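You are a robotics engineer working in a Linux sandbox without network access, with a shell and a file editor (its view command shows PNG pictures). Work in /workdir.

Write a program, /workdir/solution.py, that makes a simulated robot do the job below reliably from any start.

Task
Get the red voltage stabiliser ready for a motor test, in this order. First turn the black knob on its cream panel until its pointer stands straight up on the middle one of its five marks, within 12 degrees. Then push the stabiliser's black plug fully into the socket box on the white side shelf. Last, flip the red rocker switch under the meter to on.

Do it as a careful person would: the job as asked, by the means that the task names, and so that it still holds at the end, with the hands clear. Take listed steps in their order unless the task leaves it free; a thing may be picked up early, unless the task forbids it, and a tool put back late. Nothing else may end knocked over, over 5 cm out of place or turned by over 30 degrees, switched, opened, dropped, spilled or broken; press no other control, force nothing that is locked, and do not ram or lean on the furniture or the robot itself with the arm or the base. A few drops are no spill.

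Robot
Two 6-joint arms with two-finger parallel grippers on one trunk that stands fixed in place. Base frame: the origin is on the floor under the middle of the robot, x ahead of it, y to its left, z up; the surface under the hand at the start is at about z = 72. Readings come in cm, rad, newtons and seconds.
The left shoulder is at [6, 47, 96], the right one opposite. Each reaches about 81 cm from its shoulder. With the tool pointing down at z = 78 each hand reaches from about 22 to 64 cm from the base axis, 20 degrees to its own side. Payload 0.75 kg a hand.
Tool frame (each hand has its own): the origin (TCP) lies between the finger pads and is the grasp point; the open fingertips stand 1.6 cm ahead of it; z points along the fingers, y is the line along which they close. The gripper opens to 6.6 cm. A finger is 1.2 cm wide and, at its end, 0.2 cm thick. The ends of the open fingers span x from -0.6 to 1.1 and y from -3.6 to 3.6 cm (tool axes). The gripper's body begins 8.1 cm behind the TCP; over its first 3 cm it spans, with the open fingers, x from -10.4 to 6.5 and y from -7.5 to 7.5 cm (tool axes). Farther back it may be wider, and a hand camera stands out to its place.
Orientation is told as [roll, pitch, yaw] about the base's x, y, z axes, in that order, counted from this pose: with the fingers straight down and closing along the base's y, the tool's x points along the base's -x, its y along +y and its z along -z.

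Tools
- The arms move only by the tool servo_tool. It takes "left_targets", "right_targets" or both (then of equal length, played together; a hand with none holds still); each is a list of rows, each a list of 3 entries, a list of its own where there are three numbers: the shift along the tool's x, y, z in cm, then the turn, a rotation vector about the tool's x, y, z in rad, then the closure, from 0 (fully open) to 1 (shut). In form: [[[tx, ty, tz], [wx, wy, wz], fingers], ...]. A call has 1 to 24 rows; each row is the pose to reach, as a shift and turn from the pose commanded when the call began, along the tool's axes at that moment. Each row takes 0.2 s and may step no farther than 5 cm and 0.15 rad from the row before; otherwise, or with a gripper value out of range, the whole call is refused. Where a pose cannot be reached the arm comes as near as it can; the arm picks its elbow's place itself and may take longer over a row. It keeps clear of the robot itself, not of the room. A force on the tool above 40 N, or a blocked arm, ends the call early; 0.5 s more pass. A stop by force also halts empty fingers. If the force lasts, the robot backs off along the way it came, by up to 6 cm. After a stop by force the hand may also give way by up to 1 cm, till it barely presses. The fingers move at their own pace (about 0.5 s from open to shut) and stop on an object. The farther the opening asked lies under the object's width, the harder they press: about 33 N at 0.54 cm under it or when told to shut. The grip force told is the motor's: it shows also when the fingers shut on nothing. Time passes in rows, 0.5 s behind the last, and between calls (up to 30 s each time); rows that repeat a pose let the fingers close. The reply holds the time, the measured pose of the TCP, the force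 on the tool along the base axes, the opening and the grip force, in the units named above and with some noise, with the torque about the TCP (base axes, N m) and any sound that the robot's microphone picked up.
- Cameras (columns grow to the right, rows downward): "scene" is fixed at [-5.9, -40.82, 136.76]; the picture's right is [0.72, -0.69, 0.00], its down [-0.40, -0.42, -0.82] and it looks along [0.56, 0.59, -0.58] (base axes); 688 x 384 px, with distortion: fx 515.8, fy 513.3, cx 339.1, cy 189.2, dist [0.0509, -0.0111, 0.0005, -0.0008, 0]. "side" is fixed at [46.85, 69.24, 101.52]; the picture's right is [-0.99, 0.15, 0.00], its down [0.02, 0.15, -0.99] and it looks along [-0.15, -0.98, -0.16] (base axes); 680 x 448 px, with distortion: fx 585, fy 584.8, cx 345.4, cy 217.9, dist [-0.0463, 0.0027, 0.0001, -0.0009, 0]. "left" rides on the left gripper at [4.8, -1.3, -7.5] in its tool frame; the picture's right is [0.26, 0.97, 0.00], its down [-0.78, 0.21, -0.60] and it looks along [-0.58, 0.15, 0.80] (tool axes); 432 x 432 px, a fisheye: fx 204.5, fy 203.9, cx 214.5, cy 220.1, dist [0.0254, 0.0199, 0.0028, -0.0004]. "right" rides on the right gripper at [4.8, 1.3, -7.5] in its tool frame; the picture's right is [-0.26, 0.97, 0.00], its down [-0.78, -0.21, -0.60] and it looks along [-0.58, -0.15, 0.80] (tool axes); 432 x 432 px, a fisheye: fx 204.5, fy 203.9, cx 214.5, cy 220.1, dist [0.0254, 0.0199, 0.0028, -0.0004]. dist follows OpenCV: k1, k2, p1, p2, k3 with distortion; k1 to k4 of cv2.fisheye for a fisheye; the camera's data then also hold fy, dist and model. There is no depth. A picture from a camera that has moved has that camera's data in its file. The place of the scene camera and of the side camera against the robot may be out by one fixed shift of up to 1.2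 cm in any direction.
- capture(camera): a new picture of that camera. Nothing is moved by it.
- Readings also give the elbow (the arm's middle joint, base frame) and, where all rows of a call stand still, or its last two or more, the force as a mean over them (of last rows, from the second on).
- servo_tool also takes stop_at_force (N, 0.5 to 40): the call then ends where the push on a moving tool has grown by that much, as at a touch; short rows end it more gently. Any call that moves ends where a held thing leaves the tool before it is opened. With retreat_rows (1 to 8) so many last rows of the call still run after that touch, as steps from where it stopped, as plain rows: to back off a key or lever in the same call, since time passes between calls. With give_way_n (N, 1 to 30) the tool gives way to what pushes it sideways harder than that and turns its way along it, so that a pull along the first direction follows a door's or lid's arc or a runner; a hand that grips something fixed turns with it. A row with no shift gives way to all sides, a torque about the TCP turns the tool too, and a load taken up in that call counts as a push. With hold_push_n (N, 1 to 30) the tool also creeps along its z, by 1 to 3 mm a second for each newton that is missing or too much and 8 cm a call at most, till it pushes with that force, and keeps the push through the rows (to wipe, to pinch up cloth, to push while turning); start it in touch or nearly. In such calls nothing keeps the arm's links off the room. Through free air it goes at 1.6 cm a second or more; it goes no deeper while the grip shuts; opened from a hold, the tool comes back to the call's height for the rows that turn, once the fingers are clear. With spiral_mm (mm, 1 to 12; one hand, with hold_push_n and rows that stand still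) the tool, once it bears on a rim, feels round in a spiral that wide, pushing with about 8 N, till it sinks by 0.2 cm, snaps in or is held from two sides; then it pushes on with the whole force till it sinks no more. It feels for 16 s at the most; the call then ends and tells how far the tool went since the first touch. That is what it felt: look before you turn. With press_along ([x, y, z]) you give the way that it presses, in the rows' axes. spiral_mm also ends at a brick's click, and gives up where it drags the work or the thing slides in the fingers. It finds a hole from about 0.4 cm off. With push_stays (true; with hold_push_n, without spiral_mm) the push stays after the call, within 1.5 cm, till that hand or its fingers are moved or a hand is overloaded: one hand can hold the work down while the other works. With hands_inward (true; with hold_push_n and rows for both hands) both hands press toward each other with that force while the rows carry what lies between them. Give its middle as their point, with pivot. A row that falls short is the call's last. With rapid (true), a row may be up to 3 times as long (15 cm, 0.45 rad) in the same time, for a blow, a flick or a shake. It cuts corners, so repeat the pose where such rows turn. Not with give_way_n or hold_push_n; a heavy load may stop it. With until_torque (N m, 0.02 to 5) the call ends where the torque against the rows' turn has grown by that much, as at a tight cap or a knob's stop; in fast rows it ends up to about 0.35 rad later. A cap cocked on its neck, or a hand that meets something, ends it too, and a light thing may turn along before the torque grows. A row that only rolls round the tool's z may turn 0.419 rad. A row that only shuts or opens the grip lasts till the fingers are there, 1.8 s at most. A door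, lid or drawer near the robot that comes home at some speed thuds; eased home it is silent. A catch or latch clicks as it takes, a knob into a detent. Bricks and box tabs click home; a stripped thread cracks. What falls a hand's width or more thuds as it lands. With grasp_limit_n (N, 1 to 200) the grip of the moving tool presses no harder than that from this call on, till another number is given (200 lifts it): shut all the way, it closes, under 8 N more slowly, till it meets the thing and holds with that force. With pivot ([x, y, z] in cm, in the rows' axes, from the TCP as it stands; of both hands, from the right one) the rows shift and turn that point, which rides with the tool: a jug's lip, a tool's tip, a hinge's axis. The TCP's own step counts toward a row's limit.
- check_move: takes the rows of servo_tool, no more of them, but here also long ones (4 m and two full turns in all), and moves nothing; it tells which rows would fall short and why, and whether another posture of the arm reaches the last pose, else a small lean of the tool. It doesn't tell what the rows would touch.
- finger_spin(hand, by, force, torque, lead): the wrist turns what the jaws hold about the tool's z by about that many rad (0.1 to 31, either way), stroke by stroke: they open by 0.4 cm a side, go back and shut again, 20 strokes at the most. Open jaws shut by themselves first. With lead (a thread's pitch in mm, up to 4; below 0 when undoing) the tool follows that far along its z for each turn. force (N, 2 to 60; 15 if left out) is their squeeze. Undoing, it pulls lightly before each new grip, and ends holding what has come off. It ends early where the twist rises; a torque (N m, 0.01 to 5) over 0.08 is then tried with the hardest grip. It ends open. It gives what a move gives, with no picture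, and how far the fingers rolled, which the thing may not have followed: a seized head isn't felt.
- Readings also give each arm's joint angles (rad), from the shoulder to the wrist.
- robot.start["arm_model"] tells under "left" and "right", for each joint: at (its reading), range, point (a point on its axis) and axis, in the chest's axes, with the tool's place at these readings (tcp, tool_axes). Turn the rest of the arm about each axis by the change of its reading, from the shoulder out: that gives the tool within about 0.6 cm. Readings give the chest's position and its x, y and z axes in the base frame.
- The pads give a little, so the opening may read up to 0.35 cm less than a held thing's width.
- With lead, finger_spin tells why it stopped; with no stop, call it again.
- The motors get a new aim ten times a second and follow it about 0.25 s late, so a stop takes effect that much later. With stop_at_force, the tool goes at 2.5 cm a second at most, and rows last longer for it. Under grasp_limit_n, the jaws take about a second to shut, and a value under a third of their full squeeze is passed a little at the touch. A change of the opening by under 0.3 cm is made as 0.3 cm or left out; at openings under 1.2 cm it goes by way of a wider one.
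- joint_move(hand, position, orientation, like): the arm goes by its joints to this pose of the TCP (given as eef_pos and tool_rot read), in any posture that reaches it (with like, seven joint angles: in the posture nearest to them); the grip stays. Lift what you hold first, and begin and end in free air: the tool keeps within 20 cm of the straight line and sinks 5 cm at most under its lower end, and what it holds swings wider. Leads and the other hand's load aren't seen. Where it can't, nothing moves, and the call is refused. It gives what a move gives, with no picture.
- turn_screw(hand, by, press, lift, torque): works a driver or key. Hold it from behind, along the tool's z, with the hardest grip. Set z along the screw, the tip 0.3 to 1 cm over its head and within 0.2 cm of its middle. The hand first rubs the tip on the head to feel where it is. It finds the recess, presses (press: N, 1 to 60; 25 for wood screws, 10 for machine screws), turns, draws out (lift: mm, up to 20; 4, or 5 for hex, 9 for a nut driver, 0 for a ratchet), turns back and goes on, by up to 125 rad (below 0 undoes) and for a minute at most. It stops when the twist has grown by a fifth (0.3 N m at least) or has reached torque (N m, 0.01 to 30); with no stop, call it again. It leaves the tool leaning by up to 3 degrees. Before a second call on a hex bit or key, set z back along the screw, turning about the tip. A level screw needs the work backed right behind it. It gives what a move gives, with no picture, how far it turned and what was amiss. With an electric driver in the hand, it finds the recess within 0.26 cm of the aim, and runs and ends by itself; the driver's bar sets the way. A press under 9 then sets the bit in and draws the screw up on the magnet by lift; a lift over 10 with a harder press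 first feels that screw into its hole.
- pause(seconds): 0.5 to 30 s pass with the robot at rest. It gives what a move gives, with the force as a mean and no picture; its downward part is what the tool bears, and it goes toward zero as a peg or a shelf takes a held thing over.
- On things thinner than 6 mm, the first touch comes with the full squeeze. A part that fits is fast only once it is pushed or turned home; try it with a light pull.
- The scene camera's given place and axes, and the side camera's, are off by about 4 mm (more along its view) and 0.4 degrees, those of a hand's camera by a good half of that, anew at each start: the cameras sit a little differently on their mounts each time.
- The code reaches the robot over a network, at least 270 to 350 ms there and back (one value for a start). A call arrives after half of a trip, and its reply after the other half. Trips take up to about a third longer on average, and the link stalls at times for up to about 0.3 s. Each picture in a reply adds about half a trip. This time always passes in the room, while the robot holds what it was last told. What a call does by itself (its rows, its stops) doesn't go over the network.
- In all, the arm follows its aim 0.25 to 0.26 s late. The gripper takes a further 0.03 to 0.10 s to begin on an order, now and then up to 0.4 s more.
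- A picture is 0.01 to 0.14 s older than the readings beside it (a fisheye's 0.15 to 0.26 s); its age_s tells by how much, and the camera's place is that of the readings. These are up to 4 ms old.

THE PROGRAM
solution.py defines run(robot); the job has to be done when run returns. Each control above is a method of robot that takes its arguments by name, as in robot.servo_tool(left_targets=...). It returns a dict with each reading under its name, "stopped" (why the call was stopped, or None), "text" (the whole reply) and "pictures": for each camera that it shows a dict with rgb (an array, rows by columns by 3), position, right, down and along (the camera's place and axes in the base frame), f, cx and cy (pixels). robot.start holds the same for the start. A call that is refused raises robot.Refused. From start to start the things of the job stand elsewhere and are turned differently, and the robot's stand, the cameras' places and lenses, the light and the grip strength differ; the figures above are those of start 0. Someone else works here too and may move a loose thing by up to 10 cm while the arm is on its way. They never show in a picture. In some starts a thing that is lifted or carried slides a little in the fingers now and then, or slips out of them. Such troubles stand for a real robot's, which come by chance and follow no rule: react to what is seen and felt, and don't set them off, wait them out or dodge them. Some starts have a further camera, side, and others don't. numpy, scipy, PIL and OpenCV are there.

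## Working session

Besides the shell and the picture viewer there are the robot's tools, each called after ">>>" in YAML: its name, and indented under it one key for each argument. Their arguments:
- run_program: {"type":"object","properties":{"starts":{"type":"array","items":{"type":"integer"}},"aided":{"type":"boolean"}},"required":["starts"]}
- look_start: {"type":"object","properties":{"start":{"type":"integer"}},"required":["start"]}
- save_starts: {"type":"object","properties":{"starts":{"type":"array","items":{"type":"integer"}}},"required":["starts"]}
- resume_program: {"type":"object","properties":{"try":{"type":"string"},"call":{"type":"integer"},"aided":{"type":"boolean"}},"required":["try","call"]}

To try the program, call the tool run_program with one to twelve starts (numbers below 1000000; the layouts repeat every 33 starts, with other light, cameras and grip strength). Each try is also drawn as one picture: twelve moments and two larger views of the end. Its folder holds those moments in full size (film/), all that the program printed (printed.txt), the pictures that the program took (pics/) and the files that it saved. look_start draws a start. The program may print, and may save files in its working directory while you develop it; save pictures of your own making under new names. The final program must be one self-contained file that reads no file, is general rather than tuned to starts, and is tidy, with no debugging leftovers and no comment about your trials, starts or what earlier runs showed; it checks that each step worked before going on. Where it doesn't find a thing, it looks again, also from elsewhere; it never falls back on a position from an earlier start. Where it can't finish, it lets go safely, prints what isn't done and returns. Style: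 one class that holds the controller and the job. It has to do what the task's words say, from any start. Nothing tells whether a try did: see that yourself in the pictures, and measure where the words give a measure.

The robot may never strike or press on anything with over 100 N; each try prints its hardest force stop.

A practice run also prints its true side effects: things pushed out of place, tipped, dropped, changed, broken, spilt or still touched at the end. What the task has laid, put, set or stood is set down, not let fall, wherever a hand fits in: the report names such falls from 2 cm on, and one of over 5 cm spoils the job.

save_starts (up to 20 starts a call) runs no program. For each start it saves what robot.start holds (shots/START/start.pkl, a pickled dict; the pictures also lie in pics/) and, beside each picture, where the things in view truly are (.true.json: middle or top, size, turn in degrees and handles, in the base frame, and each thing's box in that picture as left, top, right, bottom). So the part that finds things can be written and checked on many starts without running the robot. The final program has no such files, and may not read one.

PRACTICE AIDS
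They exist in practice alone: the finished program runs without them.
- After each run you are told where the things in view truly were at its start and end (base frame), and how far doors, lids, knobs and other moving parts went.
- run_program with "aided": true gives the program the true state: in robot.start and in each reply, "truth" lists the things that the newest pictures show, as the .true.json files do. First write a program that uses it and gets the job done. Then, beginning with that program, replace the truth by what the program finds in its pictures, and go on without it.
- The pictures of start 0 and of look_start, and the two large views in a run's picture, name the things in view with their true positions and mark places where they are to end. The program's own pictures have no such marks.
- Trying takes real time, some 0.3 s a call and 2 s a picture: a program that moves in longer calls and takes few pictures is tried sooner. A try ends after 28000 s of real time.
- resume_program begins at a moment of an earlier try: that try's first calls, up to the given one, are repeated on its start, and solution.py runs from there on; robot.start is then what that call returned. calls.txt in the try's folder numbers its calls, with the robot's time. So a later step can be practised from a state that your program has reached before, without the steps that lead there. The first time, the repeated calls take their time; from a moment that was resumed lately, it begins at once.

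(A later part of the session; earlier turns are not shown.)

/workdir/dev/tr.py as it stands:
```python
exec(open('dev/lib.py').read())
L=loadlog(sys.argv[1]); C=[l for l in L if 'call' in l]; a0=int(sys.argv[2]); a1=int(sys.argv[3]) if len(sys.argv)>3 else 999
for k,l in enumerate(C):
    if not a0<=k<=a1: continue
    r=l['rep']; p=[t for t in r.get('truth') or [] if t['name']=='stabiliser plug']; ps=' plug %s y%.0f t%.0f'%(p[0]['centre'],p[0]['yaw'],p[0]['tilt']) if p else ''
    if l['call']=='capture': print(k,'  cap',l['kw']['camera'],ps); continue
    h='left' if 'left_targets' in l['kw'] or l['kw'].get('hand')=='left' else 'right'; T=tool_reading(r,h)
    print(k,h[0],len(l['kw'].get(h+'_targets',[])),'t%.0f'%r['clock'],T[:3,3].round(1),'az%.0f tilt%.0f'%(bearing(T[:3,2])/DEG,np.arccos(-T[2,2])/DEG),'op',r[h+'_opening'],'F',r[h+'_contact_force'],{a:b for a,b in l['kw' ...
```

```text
start 307: the program ran to its end; ended at 228 s after 93 calls; force stops 0; side effects: none; picture: runs/039_start307/film.png
truly, at the start (base frame, cm): boost knob middle [40.5, -16.1, 79.6], turned to 0.0 degrees (shut 0.0, open 160.0); stabiliser plug middle [39.2, -5.1, 74.0], turned 17.0 degrees; socket middle [53.7, 9.9, 72.5], turned 45.0 degrees; stabiliser switch middle [48.4, -7.6, 75.6], turned to -12.0 degrees (shut -12.0, open 12.0); voltage stabiliser middle [55.1, -22.8, 80.6], turned 50.0 degrees; purple slot pick middle [40.9, -26.6, 73.0], turned 140.0 degrees; bearing cup middle [38.4, -34.5, 72.8], turned 45.0 degrees; wooden tool handle middle [44.7, -32.6, 73.3], turned 146.0 degrees; stabiliser cord middle [53.8, -6.2, 73.5]; insulation film square middle [21.7, -35.9, 72.0], its own corners [[23.1, -36.8, 72.0], [22.7, -34.5, 72.0], [20.3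, -34.9, 72.0], [20.7, -37.2, 72.0]], 100% lying open; insulation film square middle [23.8, -39.1, 72.0], its own corners [[24.0, -40.8, 72.0], [25.5, -39.0, 72.0], [23.7, -37.5, 72.0], [22.2, -39.2, 72.0]], 100% lying open; insulation film square middle [19.2, -38.4, 72.0], its own corners [[20.2, -39.7, 72.0], [20.5, -37.4, 72.0], [18.1, -37.1, 72.0], [17.8, -39.4, 72.0]], 100% lying open; steel pin middle [41.5, -40.5, 72.1], turned 45.0 degrees; insulation film square middle [21.3, -41.7, 72.0], its own corners [[20.9, -43.3, 72.0], [22.9, -42.1, 72.0], [21.6, -40.0, 72.0], [19.7, -41.2, 72.0]], 100% lying open; insulation film square middle [16.6, -40.9, 72.0], its own corners [[17.2, -42.5, 72.0], [18.2, -40.4, 72.0], [16.0, -39.4, 72.0], [15.0, -41.5, 72.0]], 100% lying open; capacitor with a cream lead middle [52.2, -37.6, 73.5], turned 146.0 degrees
truly, at the end (base frame, cm): boost knob middle [40.5, -16.1, 79.6], turned to 80.0 degrees (shut 0.0, open 160.0); stabiliser plug middle [54.4, 9.2, 73.9], turned 45.0 degrees; socket middle [53.7, 9.9, 72.5], turned 45.0 degrees; stabiliser switch middle [48.4, -7.6, 75.8], turned to 12.0 degrees (shut -12.0, open 12.0); insulation film square middle [23.8, -39.1, 72.0], its own corners [[24.0, -40.8, 72.0], [25.5, -39.0, 72.0], [23.7, -37.5, 72.0], [22.2, -39.2, 72.0]], 100% lying open; insulation film square middle [21.7, -35.9, 72.0], its own corners [[23.1, -36.8, 72.0], [22.7, -34.5, 72.0], [20.3, -34.9, 72.0], [20.7, -37.2, 72.0]], 100% lying open; insulation film square middle [21.3, -41.7, 72.0], its own corners [[20.9, -43.3, 72.0], [22.9, -42.1, 72.0], [21.6, -40.0, 72.0], [19.7, -41.2, 72.0]], 100% lying open; insulation film square middle [19.2, -38.4, 72.0], its own corners [[20.2, -39.7, 72.0],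 [20.5, -37.4, 72.0], [18.1, -37.1, 72.0], [17.8, -39.4, 72.0]], 100% lying open; bearing cup middle [38.4, -34.5, 72.8], turned 45.0 degrees; insulation film square middle [18.7, -44.2, 72.0], its own corners [[17.9, -45.7, 72.0], [20.2, -45.1, 72.0], [19.5, -42.7, 72.0], [17.3, -43.3, 72.0]], 100% lying open; insulation film square middle [16.6, -40.9, 72.0], its own corners [[17.2, -42.5, 72.0], [18.2, -40.4, 72.0], [16.0, -39.4, 72.0], [15.0, -41.5, 72.0]], 100% lying open; ball bearing middle [14.1, -45.7, 72.5], turned 45.0 degrees; small motor rotor middle [41.4, -47.9, 74.0], turned 107.0 degrees; wooden tool handle middle [44.7, -32.6, 73.3], turned 146.0 degrees; purple slot pick middle [40.9, -26.6, 73.0], turned 140.0 degrees; ball bearing middle [12.0, -49.5, 72.5], turned 45.0 degrees
truly, parts that move: boost knob turns from 0 (shut) to 160 (open) degrees: 0 at the start, 0 to 81.8 on the way, 80 at the end; stabiliser switch turns from -12 (shut) to 12 (open) degrees: -12 at the start, -12 to 12 on the way, 12 at the end; voltmeter needle turns from 0 (shut) to 90 (open) degrees: -0 at the start, -0 to 64.6 on the way, 64.6 at the end
SUM {'turn_knob': 2, 'find_plug': 1, 'confirm_plug': 1, 'restand_plug': 0, 'take_plug': 1, 'push_plug': 1, 'press_rocker': 1}

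start 308: the program ran to its end; ended at 220 s after 88 calls; force stops 0; side effects: none; picture: runs/039_start308/film.png
truly, at the start (base frame, cm): boost knob middle [40.5, -16.1, 79.6], turned to 0.0 degrees (shut 0.0, open 160.0); stabiliser plug middle [35.8, 0.8, 74.0], turned 111.0 degrees; socket middle [53.7, 9.9, 72.5], turned 45.0 degrees; stabiliser switch middle [48.4, -7.5, 75.6], turned to -12.0 degrees (shut -12.0, open 12.0); voltage stabiliser middle [55.1, -22.8, 80.6], turned 50.0 degrees; purple slot pick middle [40.9, -26.6, 73.0], turned 140.0 degrees; wooden tool handle middle [44.7, -32.6, 73.3], turned 146.0 degrees; bearing cup middle [38.4, -34.5, 72.8], turned 45.0 degrees; stabiliser cord middle [55.0, 1.0, 72.3]; capacitor with a cream lead middle [52.2, -37.6, 73.5], turned 146.0 degrees; lighter button middle [46.4, -42.4, 72.6], slid to -0.0 (shut 0.0, open 0.4); insulation film square middle [21.7, -35.8, 72.0], its own corners [[23.1, -36.8, 72.0], [22.7, -34.5, 72.0], [20.3, -34.9, 72.0], [20.7, -37.2, 72.0]], 100% lying open; gas lighter middle [50.2, -42.7, 72.6], turned 7.0 degrees; insulation film square middle [23.8, -39.1, 72.0], its own corners [[24.0, -40.8, 72.0], [25.5, -39.0, 72.0], [23.7, -37.4, 72.0], [22.2, -39.2, 72.0]], 100% lying open; green wire offcut middle [46.4, -46.2, 72.1], turned 45.0 degrees; sandpaper piece middle [51.3, -44.7, 72.0], its own corners [[49.6, -45.4, 72.0], [53.2, -45.2, 72.0], [53.1, -44.0, 72.0], [49.5, -44.1, 72.0]], 100% lying open
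truly, at the end (base frame, cm): boost knob middle [40.5, -16.1, 79.6], turned to 80.0 degrees (shut 0.0, open 160.0); stabiliser plug middle [54.4, 9.2, 73.9], turned 45.0 degrees; socket middle [53.7, 9.9, 72.5], turned 45.0 degrees; stabiliser switch middle [48.4, -7.6, 75.8], turned to 12.0 degrees (shut -12.0, open 12.0); insulation film square middle [23.8, -39.1, 72.0], its own corners [[24.0, -40.8, 72.0], [25.5, -39.0, 72.0], [23.7, -37.4, 72.0], [22.2, -39.2, 72.0]], 100% lying open; insulation film square middle [21.7, -35.8, 72.0], its own corners [[23.1, -36.8, 72.0], [22.7, -34.5, 72.0], [20.3, -34.9, 72.0], [20.7, -37.2, 72.0]], 100% lying open; insulation film square middle [21.3, -41.6, 72.0], its own corners [[20.9, -43.3, 72.0], [22.9, -42.1, 72.0], [21.6, -40.0, 72.0], [19.7, -41.2, 72.0]], 100% lying open; insulation film square middle [19.2, -38.4, 72.0], its own corners [[20.2, -39.7, 72.0], [20.5, -37.4, 72.0], [18.1, -37.1, 72.0], [17.8, -39.4, 72.0]], 100% lying open; bearing cup middle [38.4, -34.5, 72.8], turned 45.0 degrees; insulation film square middle [18.7, -44.2, 72.0], its own corners [[17.9, -45.7, 72.0], [20.2, -45.1, 72.0], [19.5, -42.7, 72.0], [17.3, -43.3, 72.0]], 100% lying open; insulation film square middle [16.6, -40.9, 72.0], its own corners [[17.2, -42.5, 72.0], [18.2, -40.4, 72.0], [16.0, -39.4, 72.0], [15.1, -41.5, 72.0]], 100% lying open; small motor rotor middle [41.4, -47.9, 74.0], turned 107.0 degrees; wooden tool handle middle [44.7, -32.6, 73.3], turned 146.0 degrees; purple slot pick middle [40.9, -26.6, 73.0], turned 140.0 degrees; voltage stabiliser middle [55.1, -22.8, 80.6], turned 50.0 degrees; gas lighter middle [50.2, -42.7, 72.6], turned 7.0 degrees
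truly, parts that move: boost knob turns from 0 (shut) to 160 (open) degrees: 0 at the start, 0 to 81.2 on the way, 80 at the end; stabiliser switch turns from -12 (shut) to 12 (open) degrees: -12 at the start, -12 to 12 on the way, 12 at the end; lighter button slides from 0 (shut) to 4 (open) mm: -0 at the start, -0 to -0 on the way, -0 at the end; voltmeter needle turns from 0 (shut) to 90 (open) degrees: -0 at the start, -0 to 64.6 on the way, 64.6 at the end; small counter wheel turns from 0 (shut) to 360 (open) degrees: 0 at the start, 0 to 0 on the way, 0 at the end
SUM {'turn_knob': 2, 'find_plug': 1, 'confirm_plug': 1, 'restand_plug': 0, 'take_plug': 1, 'push_plug': 1, 'press_rocker': 1}

start 314: the program ran to its end; ended at 668 s after 169 calls; force stops 1, the hardest at 40 N; side effects: slot pick was pushed out of place; bearing cup was pushed out of place; tool handle was pushed out of place; picture: runs/039_start314/film.png
truly, at the start (base frame, cm): boost knob middle [40.1, 12.3, 79.6], turned to 0.0 degrees (shut 0.0, open 160.0); stabiliser plug middle [28.6, 25.6, 74.0], turned 75.0 degrees; socket middle [31.0, 40.0, 72.5], turned 90.0 degrees; stabiliser switch middle [39.5, 23.9, 75.6], turned to -12.0 degrees (shut -12.0, open 12.0); wiping rag middle [43.4, -57.7, 72.3], its own corners [[49.5, -64.1, 72.3], [48.4, -51.2, 72.3], [37.6, -51.5, 72.4], [38.7, -64.4, 72.3]], 100% lying open; fan rotor middle [52.6, -50.5, 74.3], turned -180.0 degrees; shallow liner tin middle [43.5, -44.0, 73.1], turned 90.0 degrees; rewound round stator middle [57.0, -57.0, 73.8], turned 90.0 degrees; steel varnish cup middle [43.5, -73.0, 75.1], turned 90.0 degrees; fibre slot wedge middle [42.7, -36.5, 72.1], turned 96.0 degrees; fibre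 slot wedge middle [40.8, -36.1, 72.1], turned 104.0 degrees; fibre slot wedge middle [44.6, -36.1, 72.1], turned 88.0 degrees; fibre slot wedge middle [46.5, -36.5, 72.1], turned 80.0 degrees; motor shell middle [58.0, -71.0, 73.4], turned 90.0 degrees; ball bearing middle [43.5, -31.5, 72.5], turned 90.0 degrees; open varnish tin middle [43.5, -84.0, 76.3], turned 90.0 degrees
truly, at the end (base frame, cm): boost knob middle [42.1, 2.1, 79.6], turned to 40.0 degrees (shut 0.0, open 160.0); stabiliser plug middle [24.4, 3.5, 74.2], turned -20.0 degrees; socket middle [31.0, 40.0, 72.5], turned 90.0 degrees; stabiliser switch middle [37.5, 12.8, 75.6], turned to -12.0 degrees (shut -12.0, open 12.0); voltmeter needle middle [37.7, 11.8, 82.3], turned to -0.0 degrees (shut 0.0, open 90.0); shallow liner tin middle [43.5, -44.0, 73.1], turned 90.0 degrees; ball bearing middle [43.5, -31.5, 72.5], turned 90.0 degrees; ball bearing middle [42.3, -27.3, 72.5], turned 90.0 degrees; insulation film square middle [40.7, -22.2, 72.0], its own corners [[42.2, -22.8, 72.0], [41.4, -20.7, 72.0], [39.2, -21.6, 72.0], [40.0, -23.7, 72.0]], 100% lying open; stabiliser cord middle [35.3, 4.0, 80.6]; insulation film square middle [44.5, -23.0, 72.0], its own corners [[45.0, -24.6, 72.0], [46.1, -22.6, 72.0], [44.0, -21.4, 72.0], [42.9, -23.4, 72.0]], 100% lying open; insulation film square middle [40.7, -18.6, 72.0], its own corners [[42.4, -18.8, 72.0], [40.9, -17.0, 72.0], [39.0, -18.4, 72.0], [40.5, -20.2, 72.0]], 100% lying open; wiping rag middle [43.4, -57.7, 72.3], its own corners [[49.5, -64.1, 72.3], [48.4, -51.2, 72.3], [37.6, -51.5, 72.4], [38.7, -64.4, 72.3]], 100% lying open; insulation film square middle [44.5, -19.4, 72.0], its own corners [[45.4, -20.8, 72.0], [45.9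, -18.5, 72.0], [43.6, -18.0, 72.0], [43.1, -20.2, 72.0]], 100% lying open; insulation film square middle [40.7, -15.0, 72.0], its own corners [[42.3, -14.7, 72.0], [40.4, -13.4, 72.0], [39.1, -15.3, 72.0], [41.0, -16.6, 72.0]], 100% lying open; fan rotor middle [52.6, -50.5, 74.3], turned -180.0 degrees
truly, parts that move: boost knob turns from 0 (shut) to 160 (open) degrees: 0 at the start, 0 to 80 on the way, 40 at the end; stabiliser switch turns from -12 (shut) to 12 (open) degrees: -12 at the start, -12 to -12 on the way, -12 at the end; lighter button slides from 0 (shut) to 4 (open) mm: -0 at the start, -0 to -0 on the way, -0 at the end; voltmeter needle turns from 0 (shut) to 90 (open) degrees: -0 at the start, -0 to -0 on the way, -0 at the end
Trouble: the left arm met something on its way
Trouble: the left arm met something on its way
Trouble: the plug wasn't found
Not done: the plug isn't in
Not done: the switch isn't on
SUM {'turn_knob': 2, 'find_plug': 4, 'confirm_plug': 17, 'restand_plug': 3, 'take_plug': 3, 'push_plug': 0, 'press_rocker': 0}
```

```bash
cd /workdir && grep -v 'panel q' runs/039_start314/trace.txt | grep -v 'q=0.[2345]' | cut -c1-110 | head -70; python dev/tr.py 039_start314 38 110 | cut -c1-150
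```

```text
> survey call 0
> set_knob call 2
> turn_knob left 0.72 call 7
> turn_knob left 0.31 call 17
> plug_in call 28
   fit#40 socket q=0.75 moved [ 0.01 -0.13  0.21] [-0.2 -0.2 -2.2]
   fit#45 socket q=0.83 moved [-0.23 -0.02 -0.07] [-0.1  0.2 -0.3]
> find_plug left call 36
   fit#49 plug q=0.85 moved [0.01 0.03 0.03] [-2.7  0.4  0.1]
> confirm_plug left call 39
   fit#56 plug q=0.85 moved [0.01 0.01 0.02] [-0.4 -0.   0. ]
   fit#57 plug q=0.83 moved [-0.1   0.25  0.17] [ 4.7 -1.7  1.3]
   fit#58 plug q=0.65 moved [ 0.    0.01 -0.01] [-0.8  0.2  0.2]
   fit#59 plug q=0.70 moved [ 0.09 -0.29  0.19] [-2.6 -0.1 -1.1]
> restand_plug call 43
> take_plug left 6.6 call 46
   fit#66 plug q=0.75 moved [ 0.43  0.21 -0.26] [ 4.1 -2.  -2.9]
   fit#69 plug q=0.71 moved [-0.05 -0.08  0.24] [-3.9  0.9  1. ]
> stand_plug left call 54
> plug_in call 61
> find_plug left call 63
   fit#84 plug q=0.88 moved [-0.01 -0.01 -0.02] [-7.6  0.4  3.7]
   fit#87 plug q=0.89 moved [-0.    0.   -0.01] [-0.9 -0.1  0.2]
> confirm_plug left call 65
   fit#96 plug q=0.88 moved [-0.  0.  0.] [-0.1 -0.2  0.1]
   fit#97 plug q=0.78 moved [-0.23  0.13 -0.08] [ 5.9  0.3 -0.2]
   fit#98 plug q=0.66 moved [ 0.   -0.01  0.  ] [0.7 0.4 0.3]
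   fit#99 plug q=0.68 moved [ 0.22 -0.13 -0.04] [-5.8 -3.3 -1.8]
> restand_plug call 67
> take_plug left 6.6 call 68
   fit#103 plug q=0.80 moved [ 0.41 -0.28 -0.13] [-1.2 -2.1 -0.3]
   fit#106 plug q=0.75 moved [-0.03  0.05  0.16] [-4.5  1.  -0.6]
> stand_plug left call 75
> plug_in call 81
> find_plug left call 83
   fit#122 plug q=0.65 moved [-0.   -0.18  0.01] [-6.7 -0.7  0.8]
   fit#123 plug q=0.60 moved [-0.03  0.01 -0.13] [ 2.7 -1.2 -0.2]
> confirm_plug left call 85
   fit#133 plug q=0.66 moved [0.   0.01 0.  ] [-1.3 -0.2  0.2]
   fit#134 plug q=0.71 moved [-0.86  0.14 -0.87] [-13.4  -2.5  -2.5]
> confirm_plug left call 89
   fit#139 plug q=0.61 moved [-0.01  0.01 -0.04] [ 2.5 -0.6 -0.5]
   fit#140 plug q=0.73 moved [-0.69  0.21 -0.63] [-2.7 -4.4 -3.3]
   fit#142 plug q=0.64 moved [ 0.69 -0.17 -0.69] [ 2.4  4.3 -3.4]
   fit#149 plug q=0.63 moved [-0.01 -0.12  0.03] [-5.7  0.7  0.4]
   fit#150 plug q=0.60 moved [0.01 0.05 0.07] [ 1.7  1.2 -1.2]
   fit#151 plug q=0.60 moved [-0.01 -0.01  0.02] [0.5 0.2 0.2]
   fit#152 plug q=0.60 moved [1.34 0.19 0.11] [ 5.9 -0.7 -0.8]
> confirm_plug left call 96
   fit#159 plug q=0.68 moved [ 0.   -0.08 -0.08] [-0.8  0.4  0. ]
   fit#160 plug q=0.61 moved [ 0.06 -0.15 -1.38] [ 0.2  6.1 -1.9]
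> confirm_plug left call 100
   fit#175 plug q=0.79 moved [0.   0.02 0.06] [-0.4  0.9  0.4]
> confirm_plug left call 106
   fit#183 plug q=0.79 moved [-0.01  0.01 -0.01] [ 2.1  0.7 -0.7]
   fit#184 plug q=0.73 moved [-0.16  0.12  0.42] [-10.    2.2  -1.6]
   fit#185 plug q=0.67 moved [-0.    0.    0.04] [ 0.1 -0.4 -0.3]
   fit#186 plug q=0.60 moved [ 0.13 -0.08  0.49] [ 6.1 -1.6 -2.4]
> restand_plug call 108
> take_plug left 4.8 call 109
   fit#191 plug q=0.70 moved [0.26 0.03 0.33] [-7.6  4.6  2. ]
   fit#195 plug q=0.79 moved [-0.15 -0.07  0.01] [ 0.4 -0.5  0.1]
> stand_plug left call 119
   [call 120 servo_tool stopped: stopped in row 24 (left hand): the force on the tool passed its limit at 40 N
Trouble: the left arm met something on its way
> stand_plug left call 120
   [call 121 servo_tool stopped: stopped in row 5 (left hand): the arm was blocked; the commanded pose is now 
Trouble: the left arm met something on its way
> stand_plug left call 121
> survey call 129
38 l 5 t93 [25.6 27.9 83.2] az-43 tilt18 op 6.6 F [1.1, 1.8, -11.3]   
39   cap left 
40 l 4 t99 [28.9 29.4 82.4] az-33 tilt24 op 6.6 F [0.5, -4.2, 6.7]   
41 l 0 t100 [30.6 29.2 81.9] az-44 tilt32 op 6.6 F [-0.2, -5.6, 3.3] {'hand': 'left', 'position': [30.55728960412648, 29.34621994262427, 81.8487523943
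42 l 5 t102 [26.3 29.3 79.8] az-73 tilt33 op 6.6 F [0.1, -3.5, 4.3]   
43   cap left 
44 l 5 t108 [33.2 31.  83.3] az-39 tilt33 op 6.6 F [0.7, 4.2, -2.2]   
45 l 0 t110 [36.6 33.2 87.9] az-16 tilt36 op 6.6 F [0.8, 4.0, -6.4] {'hand': 'left', 'position': [37.11665101383237, 32.8226168118742, 89.144217513145
46 l 13 t113 [ 23.5  32.9 103.4] az-34 tilt13 op 6.6 F [2.5, 0.9, -8.8]   
47 l 24 t131 [28.5 25.6 82.8] az155 tilt11 op 6.6 F [-8.6, 8.2, 3.2]   
48 l 4 t133 [28.4 25.5 80.6] az153 tilt13 op 6.6 F [-5.7, 7.8, 4.9]   
49   cap left 
50 l 7 t136 [28.2 26.1 77.8] az144 tilt17 op 6.6 F [-8.5, 8.9, 2.5]   
51   cap left 
52 l 5 t140 [27.4 26.2 75.7] az148 tilt13 op 6.6 F [5.0, -3.1, 4.8]   
53 l 4 t142 [27.4 26.2 75.7] az147 tilt13 op 3.3 F [0.8, -0.4, 2.9]   
54 l 7 t144 [27.5 26.3 78.7] az145 tilt13 op 3.3 F [0.2, 1.4, -10.1]   
55 l 7 t146 [24.7 20.7 78.3] az177 tilt12 op 3.3 F [-6.2, 9.2, 4.5]   
56 l 6 t148 [24.6 20.6 75.8] az177 tilt12 op 3.3 F [5.1, -3.4, 4.5]   
57 l 3 t150 [24.6 20.7 75.8] az177 tilt12 op 3.3 F [0.4, -0.3, -1.3]   
58 l 4 t152 [24.6 20.7 75.8] az177 tilt12 op 6.6 F [-0.2, 1.6, -1.8]   
59 l 8 t154 [25.5 20.8 79.6] az175 tilt12 op 6.6 F [-4.2, 2.1, -10.2]   
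60 l 24 t160 [ 23.9  33.2 103.5] az-29 tilt13 op 6.6 F [6.5, -6.1, 2.9]   
61 l 1 t161 [ 23.8  33.2 103.5] az-29 tilt13 op 6.6 F [6.3, -5.1, 1.9]   
62   cap scene 
63   cap side 
64 l 11 t169 [23.8 23.8 83.4] az-76 tilt19 op 6.6 F [2.6, -1.3, 7.4]   
65   cap left 
66 l 11 t201 [27.3 27.2 80.3] az-75 tilt35 op 6.6 F [-7.7, 6.2, 4.4]   
67   cap left 
68 l 22 t210 [ 23.8  33.1 103.6] az-29 tilt13 op 6.6 F [2.5, 0.1, -8.0]   
69 l 12 t224 [27.9 23.9 80.5] az-0 tilt15 op 6.6 F [3.3, -2.5, 6.6]   
70   cap left 
71 l 7 t227 [29.  24.1 77.8] az6 tilt17 op 6.6 F [-6.2, 7.0, 6.9]   
72   cap left 
73 l 5 t231 [29.5 23.9 75.8] az-1 tilt21 op 6.6 F [2.8, -2.5, 4.3]   
74 l 4 t232 [29.4 23.9 75.8] az-0 tilt21 op 3.3 F [0.6, 2.2, 4.4]   
75 l 7 t235 [29.3 24.  78.9] az0 tilt21 op 3.3 F [-0.4, 4.3, -7.4]   
76 l 11 t238 [31.8 21.1 78.2] az-43 tilt10 op 3.3 F [-9.6, 9.3, 2.4]   
77 l 6 t240 [32.  21.  75.9] az-41 tilt11 op 3.3 F [-1.7, 1.6, 4.7]   
78 l 3 t241 [31.9 21.1 75.9] az-39 tilt10 op 3.3 F [-0.4, 2.9, -3.1]   
79 l 4 t243 [31.8 21.  75.9] az-41 tilt10 op 6.6 F [-1.0, -0.5, -2.1]   
80 l 8 t246 [31.4 21.8 79.7] az-38 tilt10 op 6.6 F [7.1, -9.1, -8.9]   
81 l 12 t249 [ 23.5  33.  103.4] az-32 tilt13 op 6.6 F [1.1, -1.7, -8.8]   
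82   cap scene 
83   cap side 
84 l 11 t257 [29.4 23.6 83.2] az-42 tilt18 op 6.6 F [3.3, -1.2, 7.0]   
85   cap left 
86 l 4 t280 [31.9 26.1 82.2] az-34 tilt26 op 6.6 F [0.7, -3.4, 6.7]   
87 l 0 t282 [31.6 27.1 81.7] az-46 tilt33 op 6.6 F [0.8, -4.3, 3.5] {'hand': 'left', 'position': [31.6213469945068, 27.16152507497555, 81.704077960050
88 l 4 t283 [27.5 27.7 80.1] az-66 tilt33 op 6.6 F [1.6, -4.9, 5.1]   
89   cap left 
90 l 3 t288 [27.2 27.9 79.9] az-68 tilt33 op 6.6 F [-9.8, 1.4, 4.1]   
91   cap left 
92 l 4 t293 [29.5 30.1 82.9] az-46 tilt33 op 6.6 F [12.6, -3.0, -5.0]   
93 l 0 t294 [29.7 33.9 86.7] az-24 tilt34 op 6.6 F [11.9, -4.5, -2.7] {'hand': 'left', 'position': [29.678279978349753, 33.88296093958974, 87.17008256
94 l 9 t297 [17.8 38.3 88.8] az-33 tilt19 op 6.6 F [9.9, -5.4, 0.8]   
95 l 0 t298 [17.7 38.2 88.9] az-33 tilt19 op 6.6 F [5.2, -2.7, -2.3] {'hand': 'left', 'position': [17.888992326070614, 38.029536420010174, 89.21615448
96   cap left 
97 l 10 t314 [31.1 35.3 89.1] az-18 tilt39 op 6.6 F [-10.8, 1.4, 2.0]   
98 l 0 t315 [31.7 31.3 85.8] az-40 tilt37 op 6.6 F [-11.3, 2.3, 2.3] {'hand': 'left', 'position': [32.080902037173814, 30.997413297512665, 86.15749493
99 l 6 t317 [27.5 28.7 80.6] az-80 tilt33 op 6.6 F [-10.4, 0.9, 4.8]   
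100   cap left 
101 l 5 t322 [29. 28. 83.] az-54 tilt32 op 6.6 F [11.5, -3.2, -3.8]   
102 l 0 t324 [28.4 28.7 86.4] az-29 tilt34 op 6.6 F [10.5, -5.9, -3.4] {'hand': 'left', 'position': [28.42055371270133, 28.612339104873072, 86.8736202
103 l 11 t327 [21.4 34.4 84.1] az-0 tilt26 op 6.6 F [-2.4, -1.5, 4.5]   
104   cap left 
105 l 12 t333 [30.7 35.2 81.6] az-24 tilt18 op 6.6 F [-9.3, 2.3, 4.1]   
106   cap left 
107 l 22 t365 [29.7 27.2 79.3] az-108 tilt35 op 6.6 F [5.9, -0.2, 6.1]   
108   cap left 
109 l 20 t373 [ 23.7  33.1 103.5] az-31 tilt13 op 6.6 F [2.6, 0.3, -9.0]   
110 l 24 t387 [27.5 26.6 87.4] az-123 tilt28 op 6.6 F [2.4, -1.6, 5.5]   
```

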